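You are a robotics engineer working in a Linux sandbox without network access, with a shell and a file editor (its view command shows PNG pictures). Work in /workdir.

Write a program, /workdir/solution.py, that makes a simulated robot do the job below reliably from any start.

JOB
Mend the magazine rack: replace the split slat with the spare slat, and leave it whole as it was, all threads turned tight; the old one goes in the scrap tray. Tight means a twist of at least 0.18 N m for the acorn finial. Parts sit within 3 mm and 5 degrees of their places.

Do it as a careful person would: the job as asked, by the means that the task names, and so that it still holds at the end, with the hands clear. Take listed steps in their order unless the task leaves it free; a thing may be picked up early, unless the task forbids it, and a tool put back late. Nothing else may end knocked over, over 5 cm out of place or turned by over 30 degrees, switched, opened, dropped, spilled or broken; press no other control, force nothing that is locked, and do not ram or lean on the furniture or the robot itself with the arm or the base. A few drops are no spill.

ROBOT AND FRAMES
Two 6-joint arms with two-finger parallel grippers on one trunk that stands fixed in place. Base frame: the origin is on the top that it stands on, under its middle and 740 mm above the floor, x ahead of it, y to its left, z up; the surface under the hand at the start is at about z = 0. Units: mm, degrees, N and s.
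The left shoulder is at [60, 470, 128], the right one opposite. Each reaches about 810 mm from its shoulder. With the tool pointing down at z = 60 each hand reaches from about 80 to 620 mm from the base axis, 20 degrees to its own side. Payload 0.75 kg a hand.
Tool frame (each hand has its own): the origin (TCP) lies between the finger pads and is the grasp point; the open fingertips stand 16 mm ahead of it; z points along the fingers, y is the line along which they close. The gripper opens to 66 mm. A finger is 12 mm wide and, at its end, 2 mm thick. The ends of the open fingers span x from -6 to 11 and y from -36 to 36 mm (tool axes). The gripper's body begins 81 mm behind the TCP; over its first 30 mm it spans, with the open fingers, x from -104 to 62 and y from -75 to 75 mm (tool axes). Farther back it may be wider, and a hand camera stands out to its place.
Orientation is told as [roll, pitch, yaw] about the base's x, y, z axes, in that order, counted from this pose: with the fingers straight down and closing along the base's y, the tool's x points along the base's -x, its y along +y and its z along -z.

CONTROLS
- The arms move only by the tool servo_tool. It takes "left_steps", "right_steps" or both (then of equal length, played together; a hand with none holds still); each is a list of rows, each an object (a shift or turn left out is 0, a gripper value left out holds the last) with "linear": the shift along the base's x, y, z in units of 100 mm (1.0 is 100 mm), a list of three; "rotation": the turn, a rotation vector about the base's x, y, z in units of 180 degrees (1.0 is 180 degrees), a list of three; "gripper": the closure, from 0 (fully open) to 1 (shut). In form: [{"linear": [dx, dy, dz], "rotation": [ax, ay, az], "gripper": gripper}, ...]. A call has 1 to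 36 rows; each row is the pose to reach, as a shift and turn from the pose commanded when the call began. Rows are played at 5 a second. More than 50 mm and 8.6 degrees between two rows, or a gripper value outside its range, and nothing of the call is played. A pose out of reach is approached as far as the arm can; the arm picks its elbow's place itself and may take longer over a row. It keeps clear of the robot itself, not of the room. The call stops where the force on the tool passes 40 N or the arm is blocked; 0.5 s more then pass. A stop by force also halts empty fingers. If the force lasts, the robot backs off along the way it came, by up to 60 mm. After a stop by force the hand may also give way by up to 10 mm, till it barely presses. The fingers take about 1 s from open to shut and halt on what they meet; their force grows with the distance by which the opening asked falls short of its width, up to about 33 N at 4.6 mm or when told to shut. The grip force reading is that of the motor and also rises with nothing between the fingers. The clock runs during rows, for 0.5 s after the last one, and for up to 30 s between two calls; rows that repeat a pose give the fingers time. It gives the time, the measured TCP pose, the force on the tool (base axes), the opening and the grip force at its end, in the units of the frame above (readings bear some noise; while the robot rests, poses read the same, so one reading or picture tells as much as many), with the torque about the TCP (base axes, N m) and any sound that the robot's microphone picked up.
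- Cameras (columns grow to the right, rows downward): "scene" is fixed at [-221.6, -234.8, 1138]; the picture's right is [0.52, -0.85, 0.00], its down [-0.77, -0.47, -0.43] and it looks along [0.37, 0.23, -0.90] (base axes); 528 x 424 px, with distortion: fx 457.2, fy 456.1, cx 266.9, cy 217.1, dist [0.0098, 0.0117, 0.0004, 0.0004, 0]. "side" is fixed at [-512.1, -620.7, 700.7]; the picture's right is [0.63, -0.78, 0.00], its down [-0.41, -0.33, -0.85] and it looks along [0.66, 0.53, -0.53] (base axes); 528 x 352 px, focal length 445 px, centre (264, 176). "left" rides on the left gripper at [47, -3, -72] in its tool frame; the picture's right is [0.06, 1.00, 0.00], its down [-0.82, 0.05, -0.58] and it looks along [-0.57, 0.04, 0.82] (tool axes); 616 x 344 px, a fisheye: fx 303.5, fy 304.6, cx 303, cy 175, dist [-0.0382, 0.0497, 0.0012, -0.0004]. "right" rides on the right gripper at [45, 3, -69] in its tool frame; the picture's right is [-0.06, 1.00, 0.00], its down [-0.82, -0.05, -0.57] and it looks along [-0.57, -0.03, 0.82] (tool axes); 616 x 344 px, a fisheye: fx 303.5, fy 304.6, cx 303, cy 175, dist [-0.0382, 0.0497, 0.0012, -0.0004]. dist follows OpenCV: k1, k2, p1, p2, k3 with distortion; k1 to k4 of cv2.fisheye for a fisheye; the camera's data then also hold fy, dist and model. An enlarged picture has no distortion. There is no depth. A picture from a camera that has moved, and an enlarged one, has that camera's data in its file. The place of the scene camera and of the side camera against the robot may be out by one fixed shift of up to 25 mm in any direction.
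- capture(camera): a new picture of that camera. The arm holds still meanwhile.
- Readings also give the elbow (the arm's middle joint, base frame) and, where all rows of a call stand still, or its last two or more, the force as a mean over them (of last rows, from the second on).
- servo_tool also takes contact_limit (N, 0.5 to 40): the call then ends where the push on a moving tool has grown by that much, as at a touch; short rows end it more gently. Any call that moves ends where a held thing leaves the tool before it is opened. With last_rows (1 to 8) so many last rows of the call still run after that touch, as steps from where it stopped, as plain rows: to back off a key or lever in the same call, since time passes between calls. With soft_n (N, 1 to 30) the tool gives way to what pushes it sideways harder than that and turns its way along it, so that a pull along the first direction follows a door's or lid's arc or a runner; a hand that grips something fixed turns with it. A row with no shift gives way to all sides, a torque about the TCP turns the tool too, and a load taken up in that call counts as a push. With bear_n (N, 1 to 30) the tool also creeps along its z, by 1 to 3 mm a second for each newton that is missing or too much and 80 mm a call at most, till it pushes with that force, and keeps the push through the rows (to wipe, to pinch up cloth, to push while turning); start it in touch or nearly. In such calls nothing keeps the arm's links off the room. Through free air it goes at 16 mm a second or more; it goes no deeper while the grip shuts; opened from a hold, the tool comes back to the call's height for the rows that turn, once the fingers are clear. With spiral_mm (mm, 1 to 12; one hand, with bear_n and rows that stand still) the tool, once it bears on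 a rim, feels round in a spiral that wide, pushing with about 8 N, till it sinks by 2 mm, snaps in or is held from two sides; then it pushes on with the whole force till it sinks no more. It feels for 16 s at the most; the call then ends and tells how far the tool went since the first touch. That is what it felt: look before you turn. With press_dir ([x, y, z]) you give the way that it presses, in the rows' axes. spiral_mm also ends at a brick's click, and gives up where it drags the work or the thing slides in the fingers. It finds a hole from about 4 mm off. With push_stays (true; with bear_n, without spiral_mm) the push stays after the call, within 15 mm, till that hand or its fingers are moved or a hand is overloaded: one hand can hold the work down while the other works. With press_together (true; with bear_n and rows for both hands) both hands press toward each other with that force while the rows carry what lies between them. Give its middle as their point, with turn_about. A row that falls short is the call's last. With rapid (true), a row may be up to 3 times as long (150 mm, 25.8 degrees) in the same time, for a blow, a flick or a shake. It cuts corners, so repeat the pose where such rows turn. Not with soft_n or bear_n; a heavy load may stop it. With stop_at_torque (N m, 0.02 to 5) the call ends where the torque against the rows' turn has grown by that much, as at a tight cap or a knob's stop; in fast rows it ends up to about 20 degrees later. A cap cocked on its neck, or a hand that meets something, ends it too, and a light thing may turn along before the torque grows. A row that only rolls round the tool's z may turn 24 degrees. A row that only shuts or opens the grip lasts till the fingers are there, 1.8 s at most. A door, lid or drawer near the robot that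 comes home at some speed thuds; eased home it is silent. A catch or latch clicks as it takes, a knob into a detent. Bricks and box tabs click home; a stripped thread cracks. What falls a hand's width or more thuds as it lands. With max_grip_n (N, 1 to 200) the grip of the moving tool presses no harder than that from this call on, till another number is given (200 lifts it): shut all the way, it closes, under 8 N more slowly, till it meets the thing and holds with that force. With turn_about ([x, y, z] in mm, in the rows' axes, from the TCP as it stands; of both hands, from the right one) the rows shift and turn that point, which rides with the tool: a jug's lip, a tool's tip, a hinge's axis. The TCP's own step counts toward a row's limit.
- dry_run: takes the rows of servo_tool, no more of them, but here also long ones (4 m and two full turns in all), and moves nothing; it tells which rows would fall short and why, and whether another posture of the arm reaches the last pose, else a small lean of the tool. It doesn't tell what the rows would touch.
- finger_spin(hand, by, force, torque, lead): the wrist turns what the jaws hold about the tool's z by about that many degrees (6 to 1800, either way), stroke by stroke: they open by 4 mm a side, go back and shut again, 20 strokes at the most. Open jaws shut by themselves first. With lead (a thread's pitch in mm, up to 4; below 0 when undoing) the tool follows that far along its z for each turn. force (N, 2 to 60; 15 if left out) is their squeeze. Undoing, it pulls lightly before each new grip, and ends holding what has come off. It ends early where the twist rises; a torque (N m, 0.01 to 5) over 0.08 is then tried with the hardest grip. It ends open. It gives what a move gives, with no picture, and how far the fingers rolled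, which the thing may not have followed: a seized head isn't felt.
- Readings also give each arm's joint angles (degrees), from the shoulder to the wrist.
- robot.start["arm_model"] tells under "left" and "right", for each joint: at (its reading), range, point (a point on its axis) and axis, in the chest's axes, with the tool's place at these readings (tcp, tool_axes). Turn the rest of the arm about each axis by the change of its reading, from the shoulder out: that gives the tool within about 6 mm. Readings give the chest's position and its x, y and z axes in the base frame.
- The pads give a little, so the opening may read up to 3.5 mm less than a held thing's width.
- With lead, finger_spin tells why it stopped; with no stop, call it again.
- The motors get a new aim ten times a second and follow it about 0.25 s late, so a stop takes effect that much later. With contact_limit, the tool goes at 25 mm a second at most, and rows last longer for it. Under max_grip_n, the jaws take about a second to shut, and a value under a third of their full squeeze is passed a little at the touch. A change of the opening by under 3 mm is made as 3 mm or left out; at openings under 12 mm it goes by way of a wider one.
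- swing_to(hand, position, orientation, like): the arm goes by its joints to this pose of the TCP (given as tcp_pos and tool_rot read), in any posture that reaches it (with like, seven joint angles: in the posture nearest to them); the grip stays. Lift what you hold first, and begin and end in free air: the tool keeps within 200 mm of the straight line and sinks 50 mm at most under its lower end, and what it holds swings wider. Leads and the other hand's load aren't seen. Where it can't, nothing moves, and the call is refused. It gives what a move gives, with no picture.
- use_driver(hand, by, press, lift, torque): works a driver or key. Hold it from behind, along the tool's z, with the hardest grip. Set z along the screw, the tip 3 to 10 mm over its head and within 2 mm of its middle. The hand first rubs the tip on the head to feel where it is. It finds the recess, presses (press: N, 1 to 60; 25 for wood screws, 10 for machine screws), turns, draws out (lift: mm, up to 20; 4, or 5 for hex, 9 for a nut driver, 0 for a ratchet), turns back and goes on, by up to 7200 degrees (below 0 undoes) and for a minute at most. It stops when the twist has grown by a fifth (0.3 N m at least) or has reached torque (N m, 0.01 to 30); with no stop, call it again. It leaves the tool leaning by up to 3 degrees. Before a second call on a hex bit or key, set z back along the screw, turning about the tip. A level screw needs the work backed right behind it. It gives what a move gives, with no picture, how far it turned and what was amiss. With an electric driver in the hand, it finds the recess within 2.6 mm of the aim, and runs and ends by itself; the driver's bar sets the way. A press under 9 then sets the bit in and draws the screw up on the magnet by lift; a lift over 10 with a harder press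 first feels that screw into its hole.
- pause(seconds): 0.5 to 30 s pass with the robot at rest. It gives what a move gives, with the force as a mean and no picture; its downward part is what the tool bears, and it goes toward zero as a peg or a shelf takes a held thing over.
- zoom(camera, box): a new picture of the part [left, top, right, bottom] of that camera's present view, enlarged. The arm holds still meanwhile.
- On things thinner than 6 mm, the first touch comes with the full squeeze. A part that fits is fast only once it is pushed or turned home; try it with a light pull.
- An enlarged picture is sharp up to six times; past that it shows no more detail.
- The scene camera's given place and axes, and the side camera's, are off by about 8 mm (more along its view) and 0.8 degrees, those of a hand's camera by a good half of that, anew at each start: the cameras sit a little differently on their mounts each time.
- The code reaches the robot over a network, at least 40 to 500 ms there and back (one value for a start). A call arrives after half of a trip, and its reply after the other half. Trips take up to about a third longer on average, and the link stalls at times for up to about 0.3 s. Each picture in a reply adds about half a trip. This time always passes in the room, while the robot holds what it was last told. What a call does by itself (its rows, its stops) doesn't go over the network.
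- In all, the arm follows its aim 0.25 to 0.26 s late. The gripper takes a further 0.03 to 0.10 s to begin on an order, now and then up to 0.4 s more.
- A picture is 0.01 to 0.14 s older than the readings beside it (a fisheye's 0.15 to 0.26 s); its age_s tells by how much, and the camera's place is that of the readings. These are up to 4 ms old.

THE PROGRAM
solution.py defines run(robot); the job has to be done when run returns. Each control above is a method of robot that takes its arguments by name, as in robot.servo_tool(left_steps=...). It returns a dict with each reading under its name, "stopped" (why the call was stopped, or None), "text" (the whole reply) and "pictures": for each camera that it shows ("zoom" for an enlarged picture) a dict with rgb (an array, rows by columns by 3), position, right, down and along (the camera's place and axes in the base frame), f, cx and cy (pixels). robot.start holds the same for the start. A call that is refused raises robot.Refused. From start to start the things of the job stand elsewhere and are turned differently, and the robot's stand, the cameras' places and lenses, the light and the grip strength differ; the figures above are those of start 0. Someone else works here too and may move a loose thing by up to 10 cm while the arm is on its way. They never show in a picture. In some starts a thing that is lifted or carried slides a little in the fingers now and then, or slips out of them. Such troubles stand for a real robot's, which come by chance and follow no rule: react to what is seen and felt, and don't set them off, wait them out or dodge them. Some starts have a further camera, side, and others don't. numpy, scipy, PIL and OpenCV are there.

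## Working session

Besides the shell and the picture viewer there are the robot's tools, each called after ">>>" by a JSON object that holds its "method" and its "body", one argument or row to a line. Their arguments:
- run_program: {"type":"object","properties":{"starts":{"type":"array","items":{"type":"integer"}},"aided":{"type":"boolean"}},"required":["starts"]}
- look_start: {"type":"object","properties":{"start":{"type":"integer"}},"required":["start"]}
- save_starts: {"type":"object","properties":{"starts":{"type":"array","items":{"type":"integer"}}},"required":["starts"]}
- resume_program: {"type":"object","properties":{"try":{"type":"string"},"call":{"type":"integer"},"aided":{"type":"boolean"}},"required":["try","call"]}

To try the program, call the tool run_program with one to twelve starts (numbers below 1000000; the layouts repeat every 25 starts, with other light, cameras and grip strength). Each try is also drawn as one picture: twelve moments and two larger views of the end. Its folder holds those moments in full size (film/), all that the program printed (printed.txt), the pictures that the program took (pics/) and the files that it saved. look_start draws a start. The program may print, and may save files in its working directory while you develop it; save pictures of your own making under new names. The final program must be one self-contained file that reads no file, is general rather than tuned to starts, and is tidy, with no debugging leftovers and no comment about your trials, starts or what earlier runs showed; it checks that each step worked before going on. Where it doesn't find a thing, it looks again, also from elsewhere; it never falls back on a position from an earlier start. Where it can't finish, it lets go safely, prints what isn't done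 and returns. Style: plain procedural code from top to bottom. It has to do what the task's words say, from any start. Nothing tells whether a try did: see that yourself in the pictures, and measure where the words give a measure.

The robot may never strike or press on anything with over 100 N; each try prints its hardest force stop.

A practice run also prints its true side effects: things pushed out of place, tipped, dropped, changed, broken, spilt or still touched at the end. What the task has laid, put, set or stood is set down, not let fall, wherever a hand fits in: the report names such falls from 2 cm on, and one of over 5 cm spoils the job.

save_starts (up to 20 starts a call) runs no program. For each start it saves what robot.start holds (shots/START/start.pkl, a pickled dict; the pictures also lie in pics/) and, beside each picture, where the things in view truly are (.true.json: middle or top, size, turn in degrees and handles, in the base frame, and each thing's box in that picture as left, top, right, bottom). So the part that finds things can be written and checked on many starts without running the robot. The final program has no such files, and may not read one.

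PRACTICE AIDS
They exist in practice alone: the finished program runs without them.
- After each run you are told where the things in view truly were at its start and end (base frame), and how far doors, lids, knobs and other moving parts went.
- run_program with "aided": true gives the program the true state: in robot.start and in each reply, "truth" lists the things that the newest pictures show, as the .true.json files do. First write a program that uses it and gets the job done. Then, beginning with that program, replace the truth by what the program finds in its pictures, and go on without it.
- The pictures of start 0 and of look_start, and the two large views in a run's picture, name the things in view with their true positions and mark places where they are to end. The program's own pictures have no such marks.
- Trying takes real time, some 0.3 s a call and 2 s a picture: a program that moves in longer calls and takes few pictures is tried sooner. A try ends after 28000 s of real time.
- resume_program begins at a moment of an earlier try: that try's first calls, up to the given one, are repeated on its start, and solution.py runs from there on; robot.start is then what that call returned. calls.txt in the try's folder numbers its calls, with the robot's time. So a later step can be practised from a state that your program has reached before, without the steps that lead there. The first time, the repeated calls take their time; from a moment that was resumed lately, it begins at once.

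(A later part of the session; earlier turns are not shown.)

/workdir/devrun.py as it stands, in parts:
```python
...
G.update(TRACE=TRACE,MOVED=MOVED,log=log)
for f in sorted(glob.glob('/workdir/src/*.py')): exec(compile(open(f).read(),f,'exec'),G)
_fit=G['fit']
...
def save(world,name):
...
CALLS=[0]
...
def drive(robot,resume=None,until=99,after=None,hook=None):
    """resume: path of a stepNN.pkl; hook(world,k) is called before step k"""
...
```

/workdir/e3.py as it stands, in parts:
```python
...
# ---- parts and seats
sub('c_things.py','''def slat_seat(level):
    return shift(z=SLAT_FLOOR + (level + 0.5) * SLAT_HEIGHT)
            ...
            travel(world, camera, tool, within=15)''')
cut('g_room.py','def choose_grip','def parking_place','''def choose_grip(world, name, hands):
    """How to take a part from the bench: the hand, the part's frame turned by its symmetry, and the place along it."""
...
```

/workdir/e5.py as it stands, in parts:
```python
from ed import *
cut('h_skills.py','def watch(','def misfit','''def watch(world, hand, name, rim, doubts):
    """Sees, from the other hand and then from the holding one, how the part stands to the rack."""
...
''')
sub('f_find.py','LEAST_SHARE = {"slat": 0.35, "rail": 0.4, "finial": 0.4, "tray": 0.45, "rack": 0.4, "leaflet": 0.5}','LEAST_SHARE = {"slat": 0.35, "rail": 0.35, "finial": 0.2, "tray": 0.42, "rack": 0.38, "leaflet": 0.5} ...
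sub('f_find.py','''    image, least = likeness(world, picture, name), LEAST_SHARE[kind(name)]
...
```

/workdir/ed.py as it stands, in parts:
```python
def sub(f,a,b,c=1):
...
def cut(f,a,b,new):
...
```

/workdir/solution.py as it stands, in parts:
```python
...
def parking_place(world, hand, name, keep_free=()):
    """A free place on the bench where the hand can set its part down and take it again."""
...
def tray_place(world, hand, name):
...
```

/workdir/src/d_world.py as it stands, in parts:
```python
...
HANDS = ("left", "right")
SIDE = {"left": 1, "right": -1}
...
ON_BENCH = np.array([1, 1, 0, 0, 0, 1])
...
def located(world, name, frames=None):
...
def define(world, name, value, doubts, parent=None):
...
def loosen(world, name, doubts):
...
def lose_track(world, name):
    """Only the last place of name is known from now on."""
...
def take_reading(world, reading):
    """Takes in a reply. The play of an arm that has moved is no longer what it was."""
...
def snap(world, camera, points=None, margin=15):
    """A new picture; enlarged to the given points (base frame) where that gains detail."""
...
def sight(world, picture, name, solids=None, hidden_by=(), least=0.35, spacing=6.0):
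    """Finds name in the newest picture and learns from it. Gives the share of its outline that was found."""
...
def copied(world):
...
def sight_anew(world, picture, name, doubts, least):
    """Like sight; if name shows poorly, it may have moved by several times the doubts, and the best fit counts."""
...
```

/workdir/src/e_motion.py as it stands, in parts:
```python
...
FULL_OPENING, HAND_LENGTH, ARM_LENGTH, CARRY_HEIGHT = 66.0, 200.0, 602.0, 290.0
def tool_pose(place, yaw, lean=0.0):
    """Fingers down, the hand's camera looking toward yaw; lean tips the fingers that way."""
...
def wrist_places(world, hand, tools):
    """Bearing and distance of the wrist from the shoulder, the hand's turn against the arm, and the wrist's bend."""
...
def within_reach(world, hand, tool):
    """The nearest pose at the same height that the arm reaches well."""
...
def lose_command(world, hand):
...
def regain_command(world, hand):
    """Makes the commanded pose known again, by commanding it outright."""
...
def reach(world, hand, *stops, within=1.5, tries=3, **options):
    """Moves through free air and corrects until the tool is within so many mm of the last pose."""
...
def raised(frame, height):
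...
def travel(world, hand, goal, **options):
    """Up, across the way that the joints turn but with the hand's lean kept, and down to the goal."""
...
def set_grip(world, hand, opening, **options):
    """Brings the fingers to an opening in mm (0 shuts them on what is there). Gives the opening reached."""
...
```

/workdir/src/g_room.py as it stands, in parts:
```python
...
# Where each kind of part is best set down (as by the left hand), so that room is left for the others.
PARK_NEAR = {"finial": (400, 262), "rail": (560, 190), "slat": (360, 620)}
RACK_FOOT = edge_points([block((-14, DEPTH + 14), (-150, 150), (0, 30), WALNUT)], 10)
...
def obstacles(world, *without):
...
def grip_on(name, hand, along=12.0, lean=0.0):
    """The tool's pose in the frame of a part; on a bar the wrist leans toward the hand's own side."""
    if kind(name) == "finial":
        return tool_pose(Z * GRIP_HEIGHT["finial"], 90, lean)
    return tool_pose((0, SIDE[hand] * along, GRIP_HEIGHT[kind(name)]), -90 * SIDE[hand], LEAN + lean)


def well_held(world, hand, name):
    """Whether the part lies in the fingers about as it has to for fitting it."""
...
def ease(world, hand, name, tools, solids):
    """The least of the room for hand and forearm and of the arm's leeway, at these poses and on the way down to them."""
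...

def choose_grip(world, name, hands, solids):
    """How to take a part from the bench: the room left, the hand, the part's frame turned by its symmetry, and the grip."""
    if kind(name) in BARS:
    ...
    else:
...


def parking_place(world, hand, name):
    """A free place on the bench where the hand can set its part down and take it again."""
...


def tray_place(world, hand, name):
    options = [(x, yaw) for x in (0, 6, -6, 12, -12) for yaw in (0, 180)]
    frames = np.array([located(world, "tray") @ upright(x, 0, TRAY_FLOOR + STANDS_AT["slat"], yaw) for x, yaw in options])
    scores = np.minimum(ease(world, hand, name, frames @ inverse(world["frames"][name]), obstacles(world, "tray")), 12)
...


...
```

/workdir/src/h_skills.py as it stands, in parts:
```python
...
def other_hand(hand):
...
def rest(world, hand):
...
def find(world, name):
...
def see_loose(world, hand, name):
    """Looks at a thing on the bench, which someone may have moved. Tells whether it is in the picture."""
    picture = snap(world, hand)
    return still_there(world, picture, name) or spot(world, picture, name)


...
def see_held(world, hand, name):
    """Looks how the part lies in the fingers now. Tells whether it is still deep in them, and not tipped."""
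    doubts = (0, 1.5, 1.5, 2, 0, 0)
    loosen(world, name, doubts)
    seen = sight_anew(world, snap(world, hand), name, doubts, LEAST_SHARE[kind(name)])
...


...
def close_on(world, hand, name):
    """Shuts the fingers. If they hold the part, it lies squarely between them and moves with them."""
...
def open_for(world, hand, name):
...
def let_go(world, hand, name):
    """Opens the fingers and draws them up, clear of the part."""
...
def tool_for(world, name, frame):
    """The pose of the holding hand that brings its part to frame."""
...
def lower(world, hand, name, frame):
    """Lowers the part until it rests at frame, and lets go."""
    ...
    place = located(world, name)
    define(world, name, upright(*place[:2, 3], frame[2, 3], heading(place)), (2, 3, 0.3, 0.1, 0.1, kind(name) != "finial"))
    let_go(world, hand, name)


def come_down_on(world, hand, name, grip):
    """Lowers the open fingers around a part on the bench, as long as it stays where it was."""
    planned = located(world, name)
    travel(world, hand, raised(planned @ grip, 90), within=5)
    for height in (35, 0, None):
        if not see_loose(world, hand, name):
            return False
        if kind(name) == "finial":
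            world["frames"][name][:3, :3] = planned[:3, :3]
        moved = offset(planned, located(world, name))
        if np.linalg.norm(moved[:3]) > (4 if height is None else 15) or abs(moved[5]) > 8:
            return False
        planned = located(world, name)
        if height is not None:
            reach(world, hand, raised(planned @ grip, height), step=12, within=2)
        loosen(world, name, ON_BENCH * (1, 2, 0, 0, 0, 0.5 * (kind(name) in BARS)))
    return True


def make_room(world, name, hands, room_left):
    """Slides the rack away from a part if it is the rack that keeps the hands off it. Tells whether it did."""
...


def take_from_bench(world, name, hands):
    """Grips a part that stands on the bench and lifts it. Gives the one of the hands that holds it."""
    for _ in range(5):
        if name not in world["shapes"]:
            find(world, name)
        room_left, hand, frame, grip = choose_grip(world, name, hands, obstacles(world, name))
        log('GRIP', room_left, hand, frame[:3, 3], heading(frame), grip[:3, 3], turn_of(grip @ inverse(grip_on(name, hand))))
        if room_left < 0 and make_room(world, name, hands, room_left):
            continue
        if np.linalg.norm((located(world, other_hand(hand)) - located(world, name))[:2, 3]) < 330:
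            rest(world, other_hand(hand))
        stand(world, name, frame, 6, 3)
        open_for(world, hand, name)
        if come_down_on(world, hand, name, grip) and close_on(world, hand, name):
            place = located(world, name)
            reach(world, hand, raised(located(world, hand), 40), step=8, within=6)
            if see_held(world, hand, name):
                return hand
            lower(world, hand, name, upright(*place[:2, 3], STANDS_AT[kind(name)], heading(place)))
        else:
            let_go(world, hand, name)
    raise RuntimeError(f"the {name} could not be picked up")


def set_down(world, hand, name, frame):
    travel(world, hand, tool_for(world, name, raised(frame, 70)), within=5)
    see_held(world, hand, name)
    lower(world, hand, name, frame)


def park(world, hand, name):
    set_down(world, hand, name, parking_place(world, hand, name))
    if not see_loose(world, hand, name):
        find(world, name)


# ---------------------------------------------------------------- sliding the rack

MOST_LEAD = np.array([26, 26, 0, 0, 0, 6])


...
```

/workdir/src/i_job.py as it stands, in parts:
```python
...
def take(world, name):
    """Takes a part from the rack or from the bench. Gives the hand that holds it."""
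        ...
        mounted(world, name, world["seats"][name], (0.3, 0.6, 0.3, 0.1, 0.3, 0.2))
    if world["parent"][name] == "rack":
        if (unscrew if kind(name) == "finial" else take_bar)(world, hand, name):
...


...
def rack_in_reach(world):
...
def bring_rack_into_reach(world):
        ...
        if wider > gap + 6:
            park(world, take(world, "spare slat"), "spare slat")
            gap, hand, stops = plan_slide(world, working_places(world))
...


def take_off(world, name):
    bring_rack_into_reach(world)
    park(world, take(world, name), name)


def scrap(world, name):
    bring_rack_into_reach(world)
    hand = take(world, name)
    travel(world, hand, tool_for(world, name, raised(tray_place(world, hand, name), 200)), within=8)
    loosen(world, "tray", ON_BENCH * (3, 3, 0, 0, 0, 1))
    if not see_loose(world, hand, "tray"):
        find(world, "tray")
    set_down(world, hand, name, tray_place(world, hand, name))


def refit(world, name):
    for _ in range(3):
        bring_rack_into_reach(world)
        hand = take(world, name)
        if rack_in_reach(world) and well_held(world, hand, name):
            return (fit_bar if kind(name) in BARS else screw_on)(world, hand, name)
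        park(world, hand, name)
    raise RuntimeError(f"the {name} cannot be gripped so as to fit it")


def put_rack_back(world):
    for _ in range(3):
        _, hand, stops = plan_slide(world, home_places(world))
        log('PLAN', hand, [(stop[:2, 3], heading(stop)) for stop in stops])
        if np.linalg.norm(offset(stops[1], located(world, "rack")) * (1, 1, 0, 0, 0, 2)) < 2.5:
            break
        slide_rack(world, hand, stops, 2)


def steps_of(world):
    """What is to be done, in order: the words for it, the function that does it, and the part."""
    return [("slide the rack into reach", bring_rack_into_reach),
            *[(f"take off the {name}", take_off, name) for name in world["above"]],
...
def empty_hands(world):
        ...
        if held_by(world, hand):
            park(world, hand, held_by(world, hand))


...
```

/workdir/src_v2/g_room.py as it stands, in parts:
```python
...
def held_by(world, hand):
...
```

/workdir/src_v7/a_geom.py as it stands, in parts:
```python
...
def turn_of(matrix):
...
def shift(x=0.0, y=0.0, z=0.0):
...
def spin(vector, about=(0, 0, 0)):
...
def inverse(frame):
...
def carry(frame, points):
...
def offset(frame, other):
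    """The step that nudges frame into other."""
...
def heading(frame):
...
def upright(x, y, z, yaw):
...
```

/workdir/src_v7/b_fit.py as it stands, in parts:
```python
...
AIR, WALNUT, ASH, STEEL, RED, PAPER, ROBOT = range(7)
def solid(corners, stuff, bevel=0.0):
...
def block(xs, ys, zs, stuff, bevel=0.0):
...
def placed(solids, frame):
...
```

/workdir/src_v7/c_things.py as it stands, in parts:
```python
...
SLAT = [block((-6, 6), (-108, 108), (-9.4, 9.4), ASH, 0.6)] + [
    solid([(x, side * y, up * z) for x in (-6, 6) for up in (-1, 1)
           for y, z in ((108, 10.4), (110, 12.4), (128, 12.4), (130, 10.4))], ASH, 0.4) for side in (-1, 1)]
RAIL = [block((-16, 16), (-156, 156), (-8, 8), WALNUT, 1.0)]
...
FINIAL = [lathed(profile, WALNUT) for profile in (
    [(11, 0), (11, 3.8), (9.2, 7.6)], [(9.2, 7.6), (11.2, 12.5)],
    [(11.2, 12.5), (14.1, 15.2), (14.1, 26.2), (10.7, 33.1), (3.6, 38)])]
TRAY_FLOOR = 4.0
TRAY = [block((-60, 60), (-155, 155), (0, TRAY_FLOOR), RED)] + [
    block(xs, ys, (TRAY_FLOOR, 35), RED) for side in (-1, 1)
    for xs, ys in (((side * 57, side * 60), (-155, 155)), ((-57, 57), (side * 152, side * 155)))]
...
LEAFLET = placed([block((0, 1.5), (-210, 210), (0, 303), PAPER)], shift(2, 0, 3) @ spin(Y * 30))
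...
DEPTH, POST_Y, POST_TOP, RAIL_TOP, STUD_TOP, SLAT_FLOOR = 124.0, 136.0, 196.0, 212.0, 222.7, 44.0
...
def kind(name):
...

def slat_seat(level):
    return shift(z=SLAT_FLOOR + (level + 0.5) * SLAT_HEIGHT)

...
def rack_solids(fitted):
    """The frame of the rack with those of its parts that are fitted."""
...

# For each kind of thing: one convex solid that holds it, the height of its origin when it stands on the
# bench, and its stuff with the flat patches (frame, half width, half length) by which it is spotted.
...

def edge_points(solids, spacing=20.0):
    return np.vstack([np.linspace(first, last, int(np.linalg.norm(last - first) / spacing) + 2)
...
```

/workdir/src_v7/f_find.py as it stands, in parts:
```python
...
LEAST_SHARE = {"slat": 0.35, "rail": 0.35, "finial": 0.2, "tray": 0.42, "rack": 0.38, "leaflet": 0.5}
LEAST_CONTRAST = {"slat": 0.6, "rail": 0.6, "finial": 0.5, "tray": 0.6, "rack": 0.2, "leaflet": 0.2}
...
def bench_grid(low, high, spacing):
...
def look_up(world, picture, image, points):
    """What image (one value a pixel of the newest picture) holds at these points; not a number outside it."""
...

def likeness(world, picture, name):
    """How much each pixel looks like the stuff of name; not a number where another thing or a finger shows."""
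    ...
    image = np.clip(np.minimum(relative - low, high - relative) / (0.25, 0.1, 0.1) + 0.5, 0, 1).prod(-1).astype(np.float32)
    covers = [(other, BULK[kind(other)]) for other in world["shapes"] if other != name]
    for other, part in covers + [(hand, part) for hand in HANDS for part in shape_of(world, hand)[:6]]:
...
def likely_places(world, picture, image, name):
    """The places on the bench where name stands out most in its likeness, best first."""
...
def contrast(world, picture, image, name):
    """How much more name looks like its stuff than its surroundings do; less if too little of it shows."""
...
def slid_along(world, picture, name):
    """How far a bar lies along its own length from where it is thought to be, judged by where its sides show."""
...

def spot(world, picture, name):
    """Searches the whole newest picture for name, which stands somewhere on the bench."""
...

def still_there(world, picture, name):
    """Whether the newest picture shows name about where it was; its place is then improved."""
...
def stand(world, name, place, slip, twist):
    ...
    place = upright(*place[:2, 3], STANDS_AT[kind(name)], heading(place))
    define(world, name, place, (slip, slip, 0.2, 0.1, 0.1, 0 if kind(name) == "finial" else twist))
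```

```bash
cd /workdir && cp -r src src_v8 && python3 - <<'E'
import re,glob
from ed import *
for f in glob.glob('/workdir/src/*.py'):
    s=open(f).read()
    s=re.sub(r'\b(BULK|STANDS_AT|PATCHES|WIDTH|GRIP_HEIGHT|SHAPES)\[kind\(',r'\1[form(',s)
    open(f,'w').write(s)
sub('g_room.py','"rail": (560, 190)','"rail": (560, 230)')
sub('c_things.py','''def slat_seat''','''def form(name):
    """A part that has fallen over goes by a name of its own, with a frame of its own that is level."""
    return "fallen " * name.startswith("fallen ") + kind(name)


def postures(name):
    name = name.removeprefix("fallen ")
    return [name, "fallen " + name] if kind(name) in TOPPLED else [name]


def slat_seat''')
cut('c_things.py','# For each kind of thing: one convex','def edge_points','''# How a part that has fallen over lies in its level frame.
TOPPLED = {"slat": spin(Y * 90), "finial": spin(X * 88) @ shift(z=-22)}
SHAPES = {"slat": SLAT, "rail": RAIL, "finial": FINIAL, "tray": TRAY, "leaflet": LEAFLET,
          "fallen slat": placed(SLAT, TOPPLED["slat"]), "fallen finial": placed(FINIAL, TOPPLED["finial"])}
# For each form of thing: one convex solid that holds it, the height of its origin when it is on the
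# bench, and the flat patches (frame, half width, half length) by whose colour it is spotted.
BULK = {"slat": block((-6, 6), (-130, 130), (-12.4, 12.4), ASH), "rail": RAIL[0],
        "finial": block((-14, 14), (-14, 14), (0, 38), WALNUT), "tray": block((-60, 60), (-155, 155), (0, 35), RED),
        "rack": block((-16, DEPTH + 16), (-156, 156), (0, 250), WALNUT),
        "leaflet": solid([(x, y, z) for y in (-210, 210) for x, z in ((0, 0), (193, 0), (150, 266), (160, 266))], PAPER),
        "fallen slat": block((-12.4, 12.4), (-130, 130), (-6, 6), ASH),
        "fallen finial": block((-14, 14), (-16, 22), (-14, 14), WALNUT)}
STANDS_AT = {"slat": 12.4, "rail": 8.0, "finial": 0.0, "tray": 0.0, "rack": 0.0, "leaflet": 0.0,
             "fallen slat": 6.0, "fallen finial": 14.3}
PATCHES = {"slat": [(shift(z=3), 2, 124)], "rail": [(shift(z=4), 11, 150)], "finial": [(shift(z=20), 7, 7)],
           "tray": [(shift(z=20), 52, 147)], "rack": [(shift(x, 0, 206), 11, 150) for x in (0, DEPTH)],
           "leaflet": [(shift(78, 0, 134) @ spin(-Y * 60), 144, 203)],
           "fallen slat": [(shift(z=4), 4, 124)], "fallen finial": [(shift(y=2), 7, 7)]}
BARS = ("slat", "rail")
# The opening that the fingers read on each form of part, and the height of the grip over its origin.
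WIDTH = {"slat": 10.8, "rail": 31.1, "finial": 26.2, "fallen slat": 17.6, "fallen finial": 26.2}
GRIP_HEIGHT = {"slat": 8.0, "rail": 10.5, "finial": 25.0, "fallen slat": 14.0, "fallen finial": 5.0}


''')
sub('f_find.py','stuff = PATCHES[form(name)][0]','stuff = BULK[form(name)]["stuff"]')
sub('f_find.py','in PATCHES[form(name)][1]:','in PATCHES[form(name)]:')
sub('f_find.py','PATCHES[form(name)][0], 0.6)','BULK[form(name)]["stuff"], 0.6)')
sub('f_find.py','def likeness(world, picture, name):','def likeness(world, picture, name, *unmasked):')
sub('f_find.py','for other in world["shapes"] if other != name]','for other in world["shapes"] if other not in (name, *unmasked)]')
cut('f_find.py','def spot(','def still_there','''def tried_at(world, picture, image, name, place):
    """Supposes that name is about at this place. Gives the share of its outline that shows, and what is then known."""
    shape = rack_solids(world["fitted"]) if name == "rack" else SHAPES[form(name)]
    least = max(LEAST_SHARE[kind(name)], 0.35)
    if name in world["frames"] and kind(name) in BARS and place[:3, 1] @ located(world, name)[:3, 1] < 0:
        place = place @ spin(Z * 180)
    for _ in range(2):
        trial = copied(world)
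        stand(trial, name, place, 25 if name == "rack" else 12, 2.5)
        share = sight(trial, picture, name, shape, least=least - 0.1, spacing=4.0)
        slide = slid_along(trial, picture, name)
        place = located(trial, name) @ shift(y=slide)
        log('   place', name, place[:2, 3], heading(place), 'share', share, slide, contrast(trial, picture, image, name))
        if not share or abs(slide) < 8:
            break
    trial["shapes"] = {**world["shapes"], name: shape}
    good = share >= least and abs(slide) < 12 and contrast(trial, picture, image, name) > LEAST_CONTRAST[kind(name)]
    return share * good, trial


def spot(world, picture, name):
    """Searches the whole newest picture for name, which stands or lies somewhere on the bench."""
    names = postures(name)
    for posture in names:
        world["shapes"].pop(posture, None)
    image = likeness(world, picture, names[0])
    for place in likely_places(world, picture, image, names[0]):
        share, best = tried_at(world, picture, image, names[0], place)
        for fallen in names[1:]:
            trials = [tried_at(world, picture, image, fallen, place @ spin(Z * yaw))
                      for yaw in (range(0, 360, 30) if kind(name) == "finial" else [0])]
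            share, best = max([(share * 1.1, best)] + trials, key=lambda trial: trial[0])
        if share:
            world.update(best)
            return True
    return False


''')
sub('f_find.py','''    define(world, name, place, (slip, slip, 0.2, 0.1, 0.1, 0 if kind(name) == "finial" else twist))''',
'''    tilt, twist = {"finial": (0.1, 0), "fallen finial": (12, 4 * twist)}.get(form(name), (0.1, twist))
    define(world, name, place, (slip, slip, 0.2, tilt, 0.1, twist))''')
# grips
sub('g_room.py','return tool_pose(Z * GRIP_HEIGHT["finial"], 90, lean)','return tool_pose(Z * GRIP_HEIGHT[form(name)], 90, lean)')
cut('g_room.py','def choose_grip','def parking_place','''def ways_to_take(name, hand):
    """For each way: how far the part's frame is turned, as its symmetry allows, the grip, and its drawback."""
    if form(name) == "fallen finial":  # The fingers point toward its foot, so that it can be stood up.
        return [(0, spin(Z * yaw) @ grip_on(name, hand, lean=lean), 0) for yaw, lean in ((0, 45), (180, -38))]
    if form(name) == "finial":
        return [(yaw, grip_on(name, hand, lean=lean), 11 * (lean != 0) + 0.02 * abs(lean))
                for yaw in range(0, 360, 15) for lean in (0, 30, -20, -35)]
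    if form(name) == "fallen slat":  # The middle is left for the other hand.
        return [(yaw, grip_on(name, hand, along), 0.1 * (95 - along)) for yaw in (0, 180) for along in (95, 70, 45, 20, 0)]
    return [(yaw, grip_on(name, hand, along, lean),
             11 * (abs(along) > 25 or lean != 0) + 0.02 * (abs(along - 12) + abs(lean)) + yaw / 90)
            for yaw in (0, 180) for along in (12, 0, -12, 22, -22, 45, -45, 70, -70, 95, -95) for lean in (0, 20, -45)]


def choose_grip(world, name, hands, solids):
    """How to take a part from the bench: the room left, the hand, the part's frame as it is turned, and the grip."""
    choices = []
    for hand in hands:
        ways = [(located(world, name) @ spin(Z * yaw), grip, drawback) for yaw, grip, drawback in ways_to_take(name, hand)]
        tools = np.array([frame @ grip for frame, grip, _ in ways])
        eases, twists = ease(world, hand, name, tools, solids), wrist_places(world, hand, tools)[2]
        for (frame, grip, drawback), room_left, twist in zip(ways, eases, twists):
            merit = min(room_left, 18) - drawback - 0.002 * abs(twist) + 0.01 * SIDE[hand] * frame[1, 3]
            choices.append((merit if room_left > 0 else room_left - 100, room_left, hand, frame, grip))
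    return max(choices, key=lambda choice: choice[0])[1:]


''')
sub('g_room.py','TRAY_FLOOR + STANDS_AT["slat"], yaw','TRAY_FLOOR + STANDS_AT[form(name)], yaw')
# skills
sub('h_skills.py','''    """Looks at a thing on the bench, which someone may have moved. Tells whether it is in the picture."""
    picture = snap(world, hand)
    return still_there(world, picture, name) or spot(world, picture, name)''','''    """Looks at a thing on the bench, which someone may have moved. Tells whether it is in the picture, in the same posture."""
    picture = snap(world, hand)
    return (still_there(world, picture, name) or spot(world, picture, name)) and name in world["shapes"]


def in_tray(world, name):
    """Looks into the tray. Tells whether a good length of pale wood shows on its floor."""
    floor = bench_grid((-52, -147), (53, 148), 3.0) + Z * (TRAY_FLOOR + 10)
    rest(world, "right")
    set_grip(world, "left", FULL_OPENING)
    for back, yaw in (((190, 60, 320), -160), ((60, 190, 320), -100)):
        view = tool_pose(located(world, "tray")[:3, 3] + back, yaw)
        travel(world, "left", within_reach(world, "left", view), within=15)
        picture = snap(world, "left")
        if not (still_there(world, picture, "tray") or spot(world, picture, "tray")):
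            find(world, "tray")
            continue
        pale = look_up(world, picture, likeness(world, picture, name, "tray"), carry(located(world, "tray"), floor))
        log('TRAY', np.any(pale > 0.5, axis=0).mean(), np.mean(pale > 0.5))
        if np.any(pale > 0.5, axis=0).mean() > 0.5:
            return True
    return False''')
sub('h_skills.py','''    if kind(name) == "finial":
        yaw = heading(inverse(located(world, name))''','''    if form(name) == "finial":
        yaw = heading(inverse(located(world, name))''')
sub('h_skills.py','(2, 3, 0.3, 0.1, 0.1, kind(name) != "finial"))','(2, 3, 0.3, 0.1, 0.1, form(name) != "finial"))')
cut('h_skills.py','def come_down_on','def make_room','''def come_down_on(world, hand, name, grip):
    """Lowers the open fingers around a part on the bench, as long as it stays where it was."""
    planned = located(world, name)
    travel(world, hand, raised(planned @ grip, 90), within=5)
    for height in (35, 0, None):
        if not see_loose(world, hand, name):
            return False
        if form(name) == "finial":
            world["frames"][name][:3, :3] = planned[:3, :3]
        found = upright(*located(world, name)[:3, 3], heading(located(world, name)))
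        moved, planned = offset(planned, found), found
        if np.linalg.norm(moved[:3]) > (4 if height is None else 15) or abs(moved[5]) > (8 if kind(name) in BARS else 20):
            return False
        if height is not None:
            reach(world, hand, raised(planned @ grip, height), step=12, within=2)
        loosen(world, name, ON_BENCH * (1, 2, 0, 0, 0, 0.5 * (kind(name) in BARS)))
    return True


''')
cut('h_skills.py','def take_from_bench','def set_down','''def take_from_bench(world, name, hands):
    """Grips a part that stands or lies on the bench and lifts it. Gives the one of the hands that holds it."""
    for _ in range(5):
        if not any(posture in world["shapes"] for posture in postures(name)):
            find(world, name)
        name = next(posture for posture in postures(name) if posture in world["shapes"])
        room_left, hand, frame, grip = choose_grip(world, name, hands, obstacles(world, name))
        log('GRIP', name, room_left, hand, frame[:3, 3], heading(frame), grip[:3, 3], turn_of(grip @ inverse(grip_on(name, hand))))
        if room_left < 0 and make_room(world, name, hands, room_left):
            continue
        if np.linalg.norm((located(world, other_hand(hand)) - located(world, name))[:2, 3]) < 330:
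            rest(world, other_hand(hand))
        stand(world, name, frame, 6, 3)
        open_for(world, hand, name)
        if come_down_on(world, hand, name, grip) and close_on(world, hand, name):
            place = located(world, name)
            reach(world, hand, raised(located(world, hand), 40), step=8, within=6)
            if see_held(world, hand, name):
                return hand
            lower(world, hand, name, upright(*place[:2, 3], STANDS_AT[form(name)], heading(place)))
        else:
            let_go(world, hand, name)
    raise RuntimeError(f"the {name} could not be picked up")


def hand_over(world, giver, name):
    """Passes a slat that is held by its edges to the other hand, which takes it by its faces."""
    taker, fallen, side = other_hand(giver), held_by(world, giver), SIDE[giver]
    along = 107 - side * inverse(world["frames"][fallen])[1, 3]
    rest(world, taker)
    open_for(world, taker, name)
    travel(world, giver, tool_for(world, fallen, shift(300, 0, 330) @ spin(-X * 45 * side) @ spin(-Z * 90)), within=5)
    for back, approach in ((80, travel), (35, reach), (0, reach)):
        grip = spin(Y * 90 * side) @ raised(grip_on(name, taker, along), back)
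        approach(world, taker, located(world, fallen) @ grip, within=2.5)
        sight_anew(world, snap(world, taker), fallen, (0.3, 2, 1, 1.5, 1, 0.5), 0.25)
    define(world, name, spin(Y * 90 * side), np.ones(6), fallen)
    if not close_on(world, taker, name):
        lose_track(world, name)
        raise RuntimeError(f"the {taker} hand did not get hold of the {name}")
    world["shapes"][name] = SLAT
    lose_track(world, fallen)
    open_for(world, giver, fallen)
    reach(world, giver, located(world, giver) @ shift(z=-70), step=15, within=8)
    rest(world, giver)
    see_held(world, taker, name)
    return taker


def set_upright(world, hand, name):
    """From a hold on a part that had fallen over to one in which it can be stood up. Gives the hand that holds it."""
    if kind(name) == "slat":
        return hand_over(world, hand, name)
    fallen = held_by(world, hand)
    world["gripped"][hand] = inverse(grip_on(name, hand, lean=0))
    return hand


''')
E
grep -n 'form(name)\|kind(name)' src/*.py | grep -v '\[form(name)\]' | cut -c1-170
```

```text
src/c_things.py:43:def kind(name):
src/c_things.py:47:def form(name):
src/c_things.py:49:    return "fallen " * name.startswith("fallen ") + kind(name)
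src/c_things.py:54:    return [name, "fallen " + name] if kind(name) in TOPPLED else [name]
src/c_things.py:68:    slats = sum(kind(name) == "slat" for name in fitted)
src/d_world.py:237:    end_on = kind(name) in BARS and world["parent"]["picture"] == f"{world['parent'][name]} camera"
src/f_find.py:68:    yaws = {"finial": [0], "rack": range(-45, 46, 3), "leaflet": range(-60, 61, 2)}.get(kind(name), range(-90, 90, 2))
src/f_find.py:99:    if kind(name) not in BARS:
src/f_find.py:118:    least = max(LEAST_SHARE[kind(name)], 0.35)
src/f_find.py:119:    if name in world["frames"] and kind(name) in BARS and place[:3, 1] @ located(world, name)[:3, 1] < 0:
src/f_find.py:131:    good = share >= least and abs(slide) < 12 and contrast(trial, picture, image, name) > LEAST_CONTRAST[kind(name)]
src/f_find.py:145:                      for yaw in (range(0, 360, 30) if kind(name) == "finial" else [0])]
src/f_find.py:163:    tilt, twist = {"finial": (0.1, 0), "fallen finial": (12, 4 * twist)}.get(form(name), (0.1, twist))
src/g_room.py:44:    if kind(name) == "finial":
src/g_room.py:67:    if form(name) == "fallen finial":  # The fingers point toward its foot, so that it can be stood up.
src/g_room.py:69:    if form(name) == "finial":
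src/g_room.py:72:    if form(name) == "fallen slat":  # The middle is left for the other hand.
src/g_room.py:104:    enough = np.minimum(gaps / 3, 6.5) if kind(name) == "slat" else np.minimum(gaps / 1.5, 18)
src/g_room.py:110:    scores -= 0.02 * np.linalg.norm(frames[:, :2, 3] * (1, SIDE[hand]) - PARK_NEAR[kind(name)], axis=1) + 0.005 * np.abs(twists)
src/h_skills.py:18:    return [sight(world, picture, name, least=LEAST_SHARE[kind(name)]) > 0 for name in names]
src/h_skills.py:113:    seen = sight_anew(world, snap(world, hand), name, doubts, LEAST_SHARE[kind(name)])
src/h_skills.py:116:    return (seen or kind(name) not in BARS) and slip[2] > -9 and abs(slip[4]) < 8
src/h_skills.py:181:    if form(name) == "finial":
src/h_skills.py:219:    define(world, name, upright(*place[:2, 3], frame[2, 3], heading(place)), (2, 3, 0.3, 0.1, 0.1, form(name) != "finial"))
src/h_skills.py:230:        if form(name) == "finial":
src/h_skills.py:234:        if np.linalg.norm(moved[:3]) > (4 if height is None else 15) or abs(moved[5]) > (8 if kind(name) in BARS else 20):
src/h_skills.py:238:        loosen(world, name, ON_BENCH * (1, 2, 0, 0, 0, 0.5 * (kind(name) in BARS)))
src/h_skills.py:304:    if kind(name) == "slat":
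src/h_skills.py:413:    viewer, bar = other_hand(hand), kind(name) in BARS
src/h_skills.py:433:    ends = np.array([-Y, Y]) * SLAT_END * (kind(name) in BARS)
src/h_skills.py:445:        if kind(name) == "finial":
src/h_skills.py:487:    enter(world, hand, name, seat, POST_TOP if kind(name) == "slat" else STUD_TOP, 12)
src/i_job.py:11:        if (unscrew if kind(name) == "finial" else take_bar)(world, hand, name):
src/i_job.py:15:    return take_from_bench(world, name, [hand] if kind(name) == "finial" else HANDS)
src/i_job.py:72:            return (fit_bar if kind(name) in BARS else screw_on)(world, hand, name)
```

```bash
cd /workdir && python3 - <<'E'
from ed import *
cut('h_skills.py','def set_upright','def set_down','')
sub('h_skills.py','''def park(world, hand, name):
    set_down(world, hand, name, parking_place(world, hand, name))
    if not see_loose(world, hand, name):
        find(world, name)
''','''def park(world, hand):
    name = held_by(world, hand)
    set_down(world, hand, name, parking_place(world, hand, name))
    if not see_loose(world, hand, name):
        find(world, name)


def stand_up(world, hand, name):
    """Swings a finial that was picked up from its side onto its foot. How it then stands has to be seen afresh."""
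    lose_track(world, held_by(world, hand))
    world["gripped"][hand] = world["gripped"][hand] @ TOPPLED["finial"]
    define(world, name, world["gripped"][hand], (0.2, 1, 1, 0.3, 0.3, 0.3), hand)
    world["shapes"][name] = FINIAL
    set_down(world, hand, name, parking_place(world, hand, name))
    find(world, name)
''')
sub('h_skills.py','''    doubts = (0, 1.5, 1.5, 2, 0, 0)
''','''    bar = kind(name) in BARS
    doubts = (0, 1.5, 1.5, 2 * bar, 0, 0)
''')
sub('h_skills.py','return (seen or kind(name) not in BARS) and slip[2] > -9 and abs(slip[4]) < 8','return slip[2] > -9 and (not bar or seen and abs(slip[4]) < 8)')
sub('h_skills.py','''        loosen(world, name, ON_BENCH * (1, 2, 0, 0, 0, 0.5 * (kind(name) in BARS)))
    return True''','''        loosen(world, name, ON_BENCH * (1, 2, 0, 0, 0, 0.5 * (kind(name) in BARS)))
    world["frames"][name] = planned
    return True''')
sub('i_job.py','world["parent"][name] == "rack"','world["parent"].get(name) == "rack"')
sub('i_job.py','park(world, take(world, "spare slat"), "spare slat")','park(world, take(world, "spare slat"))')
sub('i_job.py','park(world, take(world, name), name)','park(world, take(world, name))')
sub('i_job.py','park(world, hand, held_by(world, hand))','park(world, hand)')
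cut('i_job.py','def scrap','def put_rack_back','''def scrap(world, name):
    if name not in world["fitted"] and in_tray(world, name):
        return
    bring_rack_into_reach(world)
    hand = take(world, name)
    held = held_by(world, hand)
    travel(world, hand, tool_for(world, held, raised(tray_place(world, hand, held), 200)), within=8)
    loosen(world, "tray", ON_BENCH * (3, 3, 0, 0, 0, 1))
    if not see_loose(world, hand, "tray"):
        find(world, "tray")
    set_down(world, hand, held, tray_place(world, hand, held))
    if not in_tray(world, held):
        lose_track(world, held)
        raise RuntimeError(f"the {name} does not lie in the tray")


def refit(world, name):
    for _ in range(5):
        bring_rack_into_reach(world)
        hand = take(world, name)
        if form(held_by(world, hand)) == "fallen slat":
            hand = hand_over(world, hand, name)
        if form(held_by(world, hand)) == "fallen finial":
            stand_up(world, hand, name)
        elif rack_in_reach(world) and well_held(world, hand, name):
            return (fit_bar if kind(name) in BARS else screw_on)(world, hand, name)
        else:
            park(world, hand)
    raise RuntimeError(f"the {name} cannot be gripped so as to fit it")


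''')
E
python3 build.py /tmp/b.py && python3 lint.py /tmp/b.py | tail -3; cat solution.py | head -5; ls runs/031_start23 | head -5; cat runs/031_start23/solution.py; tail -3 runs/031_start23/calls.txt; cat tr.py
```

```text
undefined set()
unused {'run', 'side'}
long lines []
"""Mends the magazine rack.

The rack is slid to where both arms reach the side with the split slat. The finials, the top rail and the slats
above the split one are taken off and stood on the bench, the split slat is laid in the scrap tray, the spare one
and all the rest are fitted, the finials are turned tight, and the rack is slid back.
calls.txt
film
film.png
fit001.jpg
fit002.jpg
import sys; sys.path.insert(0,'/workdir')
import devrun, numpy as np
G=devrun.G
def run(robot):
    globals().update({k:v for k,v in G.items() if k!='run'})
    P=devrun.proxy(robot); w=restore(P,'/workdir/runs/029_start23/step09.pkl'); devrun.CALLS[0]=w['_call']
    for name in ('number 6 slat','number 5 slat','number 4 slat','left finial','right finial'):
        for h,tilt in ((0,0),(20,0),(35,8),(50,0),(40,18)):
            hand=take(w,name)
            T=raised(located(w,hand),h)
            reach(w,hand,spin(T[:3,1]*tilt*(kind(name)=='slat'),T[:3,3])@T,within=5)
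            set_grip(w,hand,WIDTH[kind(name)]+4)
            P.pause(seconds=2)
            c=located(w,name)[:3,3]
            lose_track(w,name); open_for(w,hand,name); reach(w,hand,raised(located(w,hand),60),within=8)
            r=P.capture(camera=hand); t=r['truth']; t=t['things'] if isinstance(t,dict) else t
            t=min([x for x in t if 'centre' in x and kind(name) in x['name']],key=lambda x:np.linalg.norm(np.subtract(x['centre'],c)))
            print(name,'from',c.round(),'->',t['centre'],t['yaw'],t.get('tilt'),'call',devrun.CALLS[0])
            if (t.get('tilt') or 0)>20 or (kind(name)=='slat' and t['centre'][2]<9):
                w['shapes'][name]=SHAPES[kind(name)]
                stand(w,name,upright(*t['centre'],t['yaw']+90),5,5)
                break
            find(w,name)
505 900.1 s servo_tool
506 904.6 s servo_tool
507 904.9 s capture
import json,sys
run,name=sys.argv[1:3]; last=None
for l in open(run+'/truth.jsonl'):
    c,n,t=json.loads(l)
    now=[x[1:] for x in t if x[0]==name]
    if now and now!=last: print(c,n,now); last=now
```

```bash
cd /workdir && cat > solution.py <<'E'
import sys; sys.path.insert(0,'/workdir')
import devrun, numpy as np, pickle
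G=devrun.G
def run(robot):
    globals().update({k:v for k,v in G.items() if k!='run'})
    def hook(w,k):
        if k!=10: return
        w.setdefault("rack's way",[located(w,'rack')]); w.setdefault('gripped',{})
        devrun.CALLS[0]=507
        take_reading(w,w['robot'].pause(seconds=0.5))
        for h in HANDS: lose_command(w,h); regain_command(w,h)
        names=('number 6 slat','number 5 slat','number 4 slat','left finial','right finial')
        for n in names: lose_track(w,n)
        for n in names:
            find(w,n)
            f=[p for p in postures(n) if p in w['shapes']][0]
            print(f,located(w,f)[:3,3],round(heading(located(w,f))),'call',devrun.CALLS[0])
        w['_step']=9; w['_call']=devrun.CALLS[0]; save(w,'found')
    devrun.drive(robot,resume='/workdir/runs/029_start23/step09.pkl',hook=hook)
E
```

```text
(no output)
```

>>> {"method": "resume_program", "body": {
  "try": "031_start23",
  "call": 507,
  "aided": true
}}

```text
start 23: the program ran to its end; ended at 1498 s after 313 calls; force stops 0; side effects: wr frame was pushed out of place; picture: runs/033_start23/film.png
truly, at the start (base frame, mm): ash slat middle [128.0, -100.0, 56.0], turned -90.0 degrees; ash slat middle [128.0, -100.0, 81.0], turned -90.0 degrees; spare slat middle [101.0, -308.0, 12.0], turned 14.0 degrees; ash slat middle [128.0, -100.0, 131.0], turned -90.0 degrees; ash slat middle [128.0, -100.0, 156.0], turned -90.0 degrees; ash slat middle [128.0, -100.0, 181.0], turned -90.0 degrees; top rail middle [128.0, -100.0, 204.0], turned -90.0 degrees; acorn finial middle [128.0, 36.0, 231.0], turned -90.0 degrees; acorn finial middle [128.0, -236.0, 231.0], turned -90.0 degrees; split slat middle [128.0, -100.0, 106.0], turned -90.0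 degrees; scrap top [180.0, 210.0, 4.0], turned -90.0 degrees; magazine rack middle [191.0, -100.0, 125.0], turned -90.0 degrees; leaflet middle [470.0, -448.0, 133.0], turned -91.0 degrees
truly, at the end (base frame, mm): ash slat middle [205.0, -11.0, 56.0], turned -90.0 degrees; ash slat middle [205.0, -11.0, 81.0], turned -90.0 degrees; spare slat middle [205.0, -10.0, 106.0], turned -90.0 degrees; ash slat middle [210.0, 312.0, 6.0], turned 180.0 degrees; ash slat middle [399.0, 238.0, 6.0], turned -90.0 degrees; ash slat middle [355.0, 429.0, 6.0], turned 2.0 degrees; top rail middle [471.0, 239.0, 8.0], turned -90.0 degrees; acorn finial middle [406.0, 409.0, 16.0], turned 136.0 degrees; acorn finial middle [296.0, -217.0, 19.0], turned 107.0 degrees; split slat middle [178.0, 221.0, 16.0], turned 180.0 degrees; scrap top [180.0, 210.0, 4.0], turned -90.0 degrees; leaflet middle [470.0, -448.0, 133.0], turned -91.0 degrees; scrap tray middle [180.0, 210.0, 18.0], turned -90.0 degrees
fallen number 6 slat [349.72 429.3    6.  ] -88 call 514
fallen number 5 slat [203.68 312.04   5.99] -90 call 517
fallen number 4 slat [422.9  158.58   6.  ] 1 call 528
left finial [398.78 406.11  -0.  ] 0 call 531
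right finial [ 291.87 -218.25   -0.  ] 0 call 535
Trying to fit the number 4 slat: the left arm could not move on: out of reach
Trying to fit the number 4 slat: the left arm could not move on: out of reach
Trying to fit the number 4 slat: the left arm could not move on: out of reach
Trying to fit the number 4 slat: the left arm could not move on: out of reach
Trying to fit the number 4 slat: the left arm could not move on: out of reach
Trying to fit the number 4 slat: the left arm could not move on: out of reach
Trying to fit the number 4 slat: the left arm could not move on: out of reach
Trying to fit the number 4 slat: the left arm could not move on: out of reach
Not done: fit the number 4 slat; fit the number 5 slat; fit the number 6 slat; fit the top rail; fit the left finial; fit the right finial; slide the rack back
```

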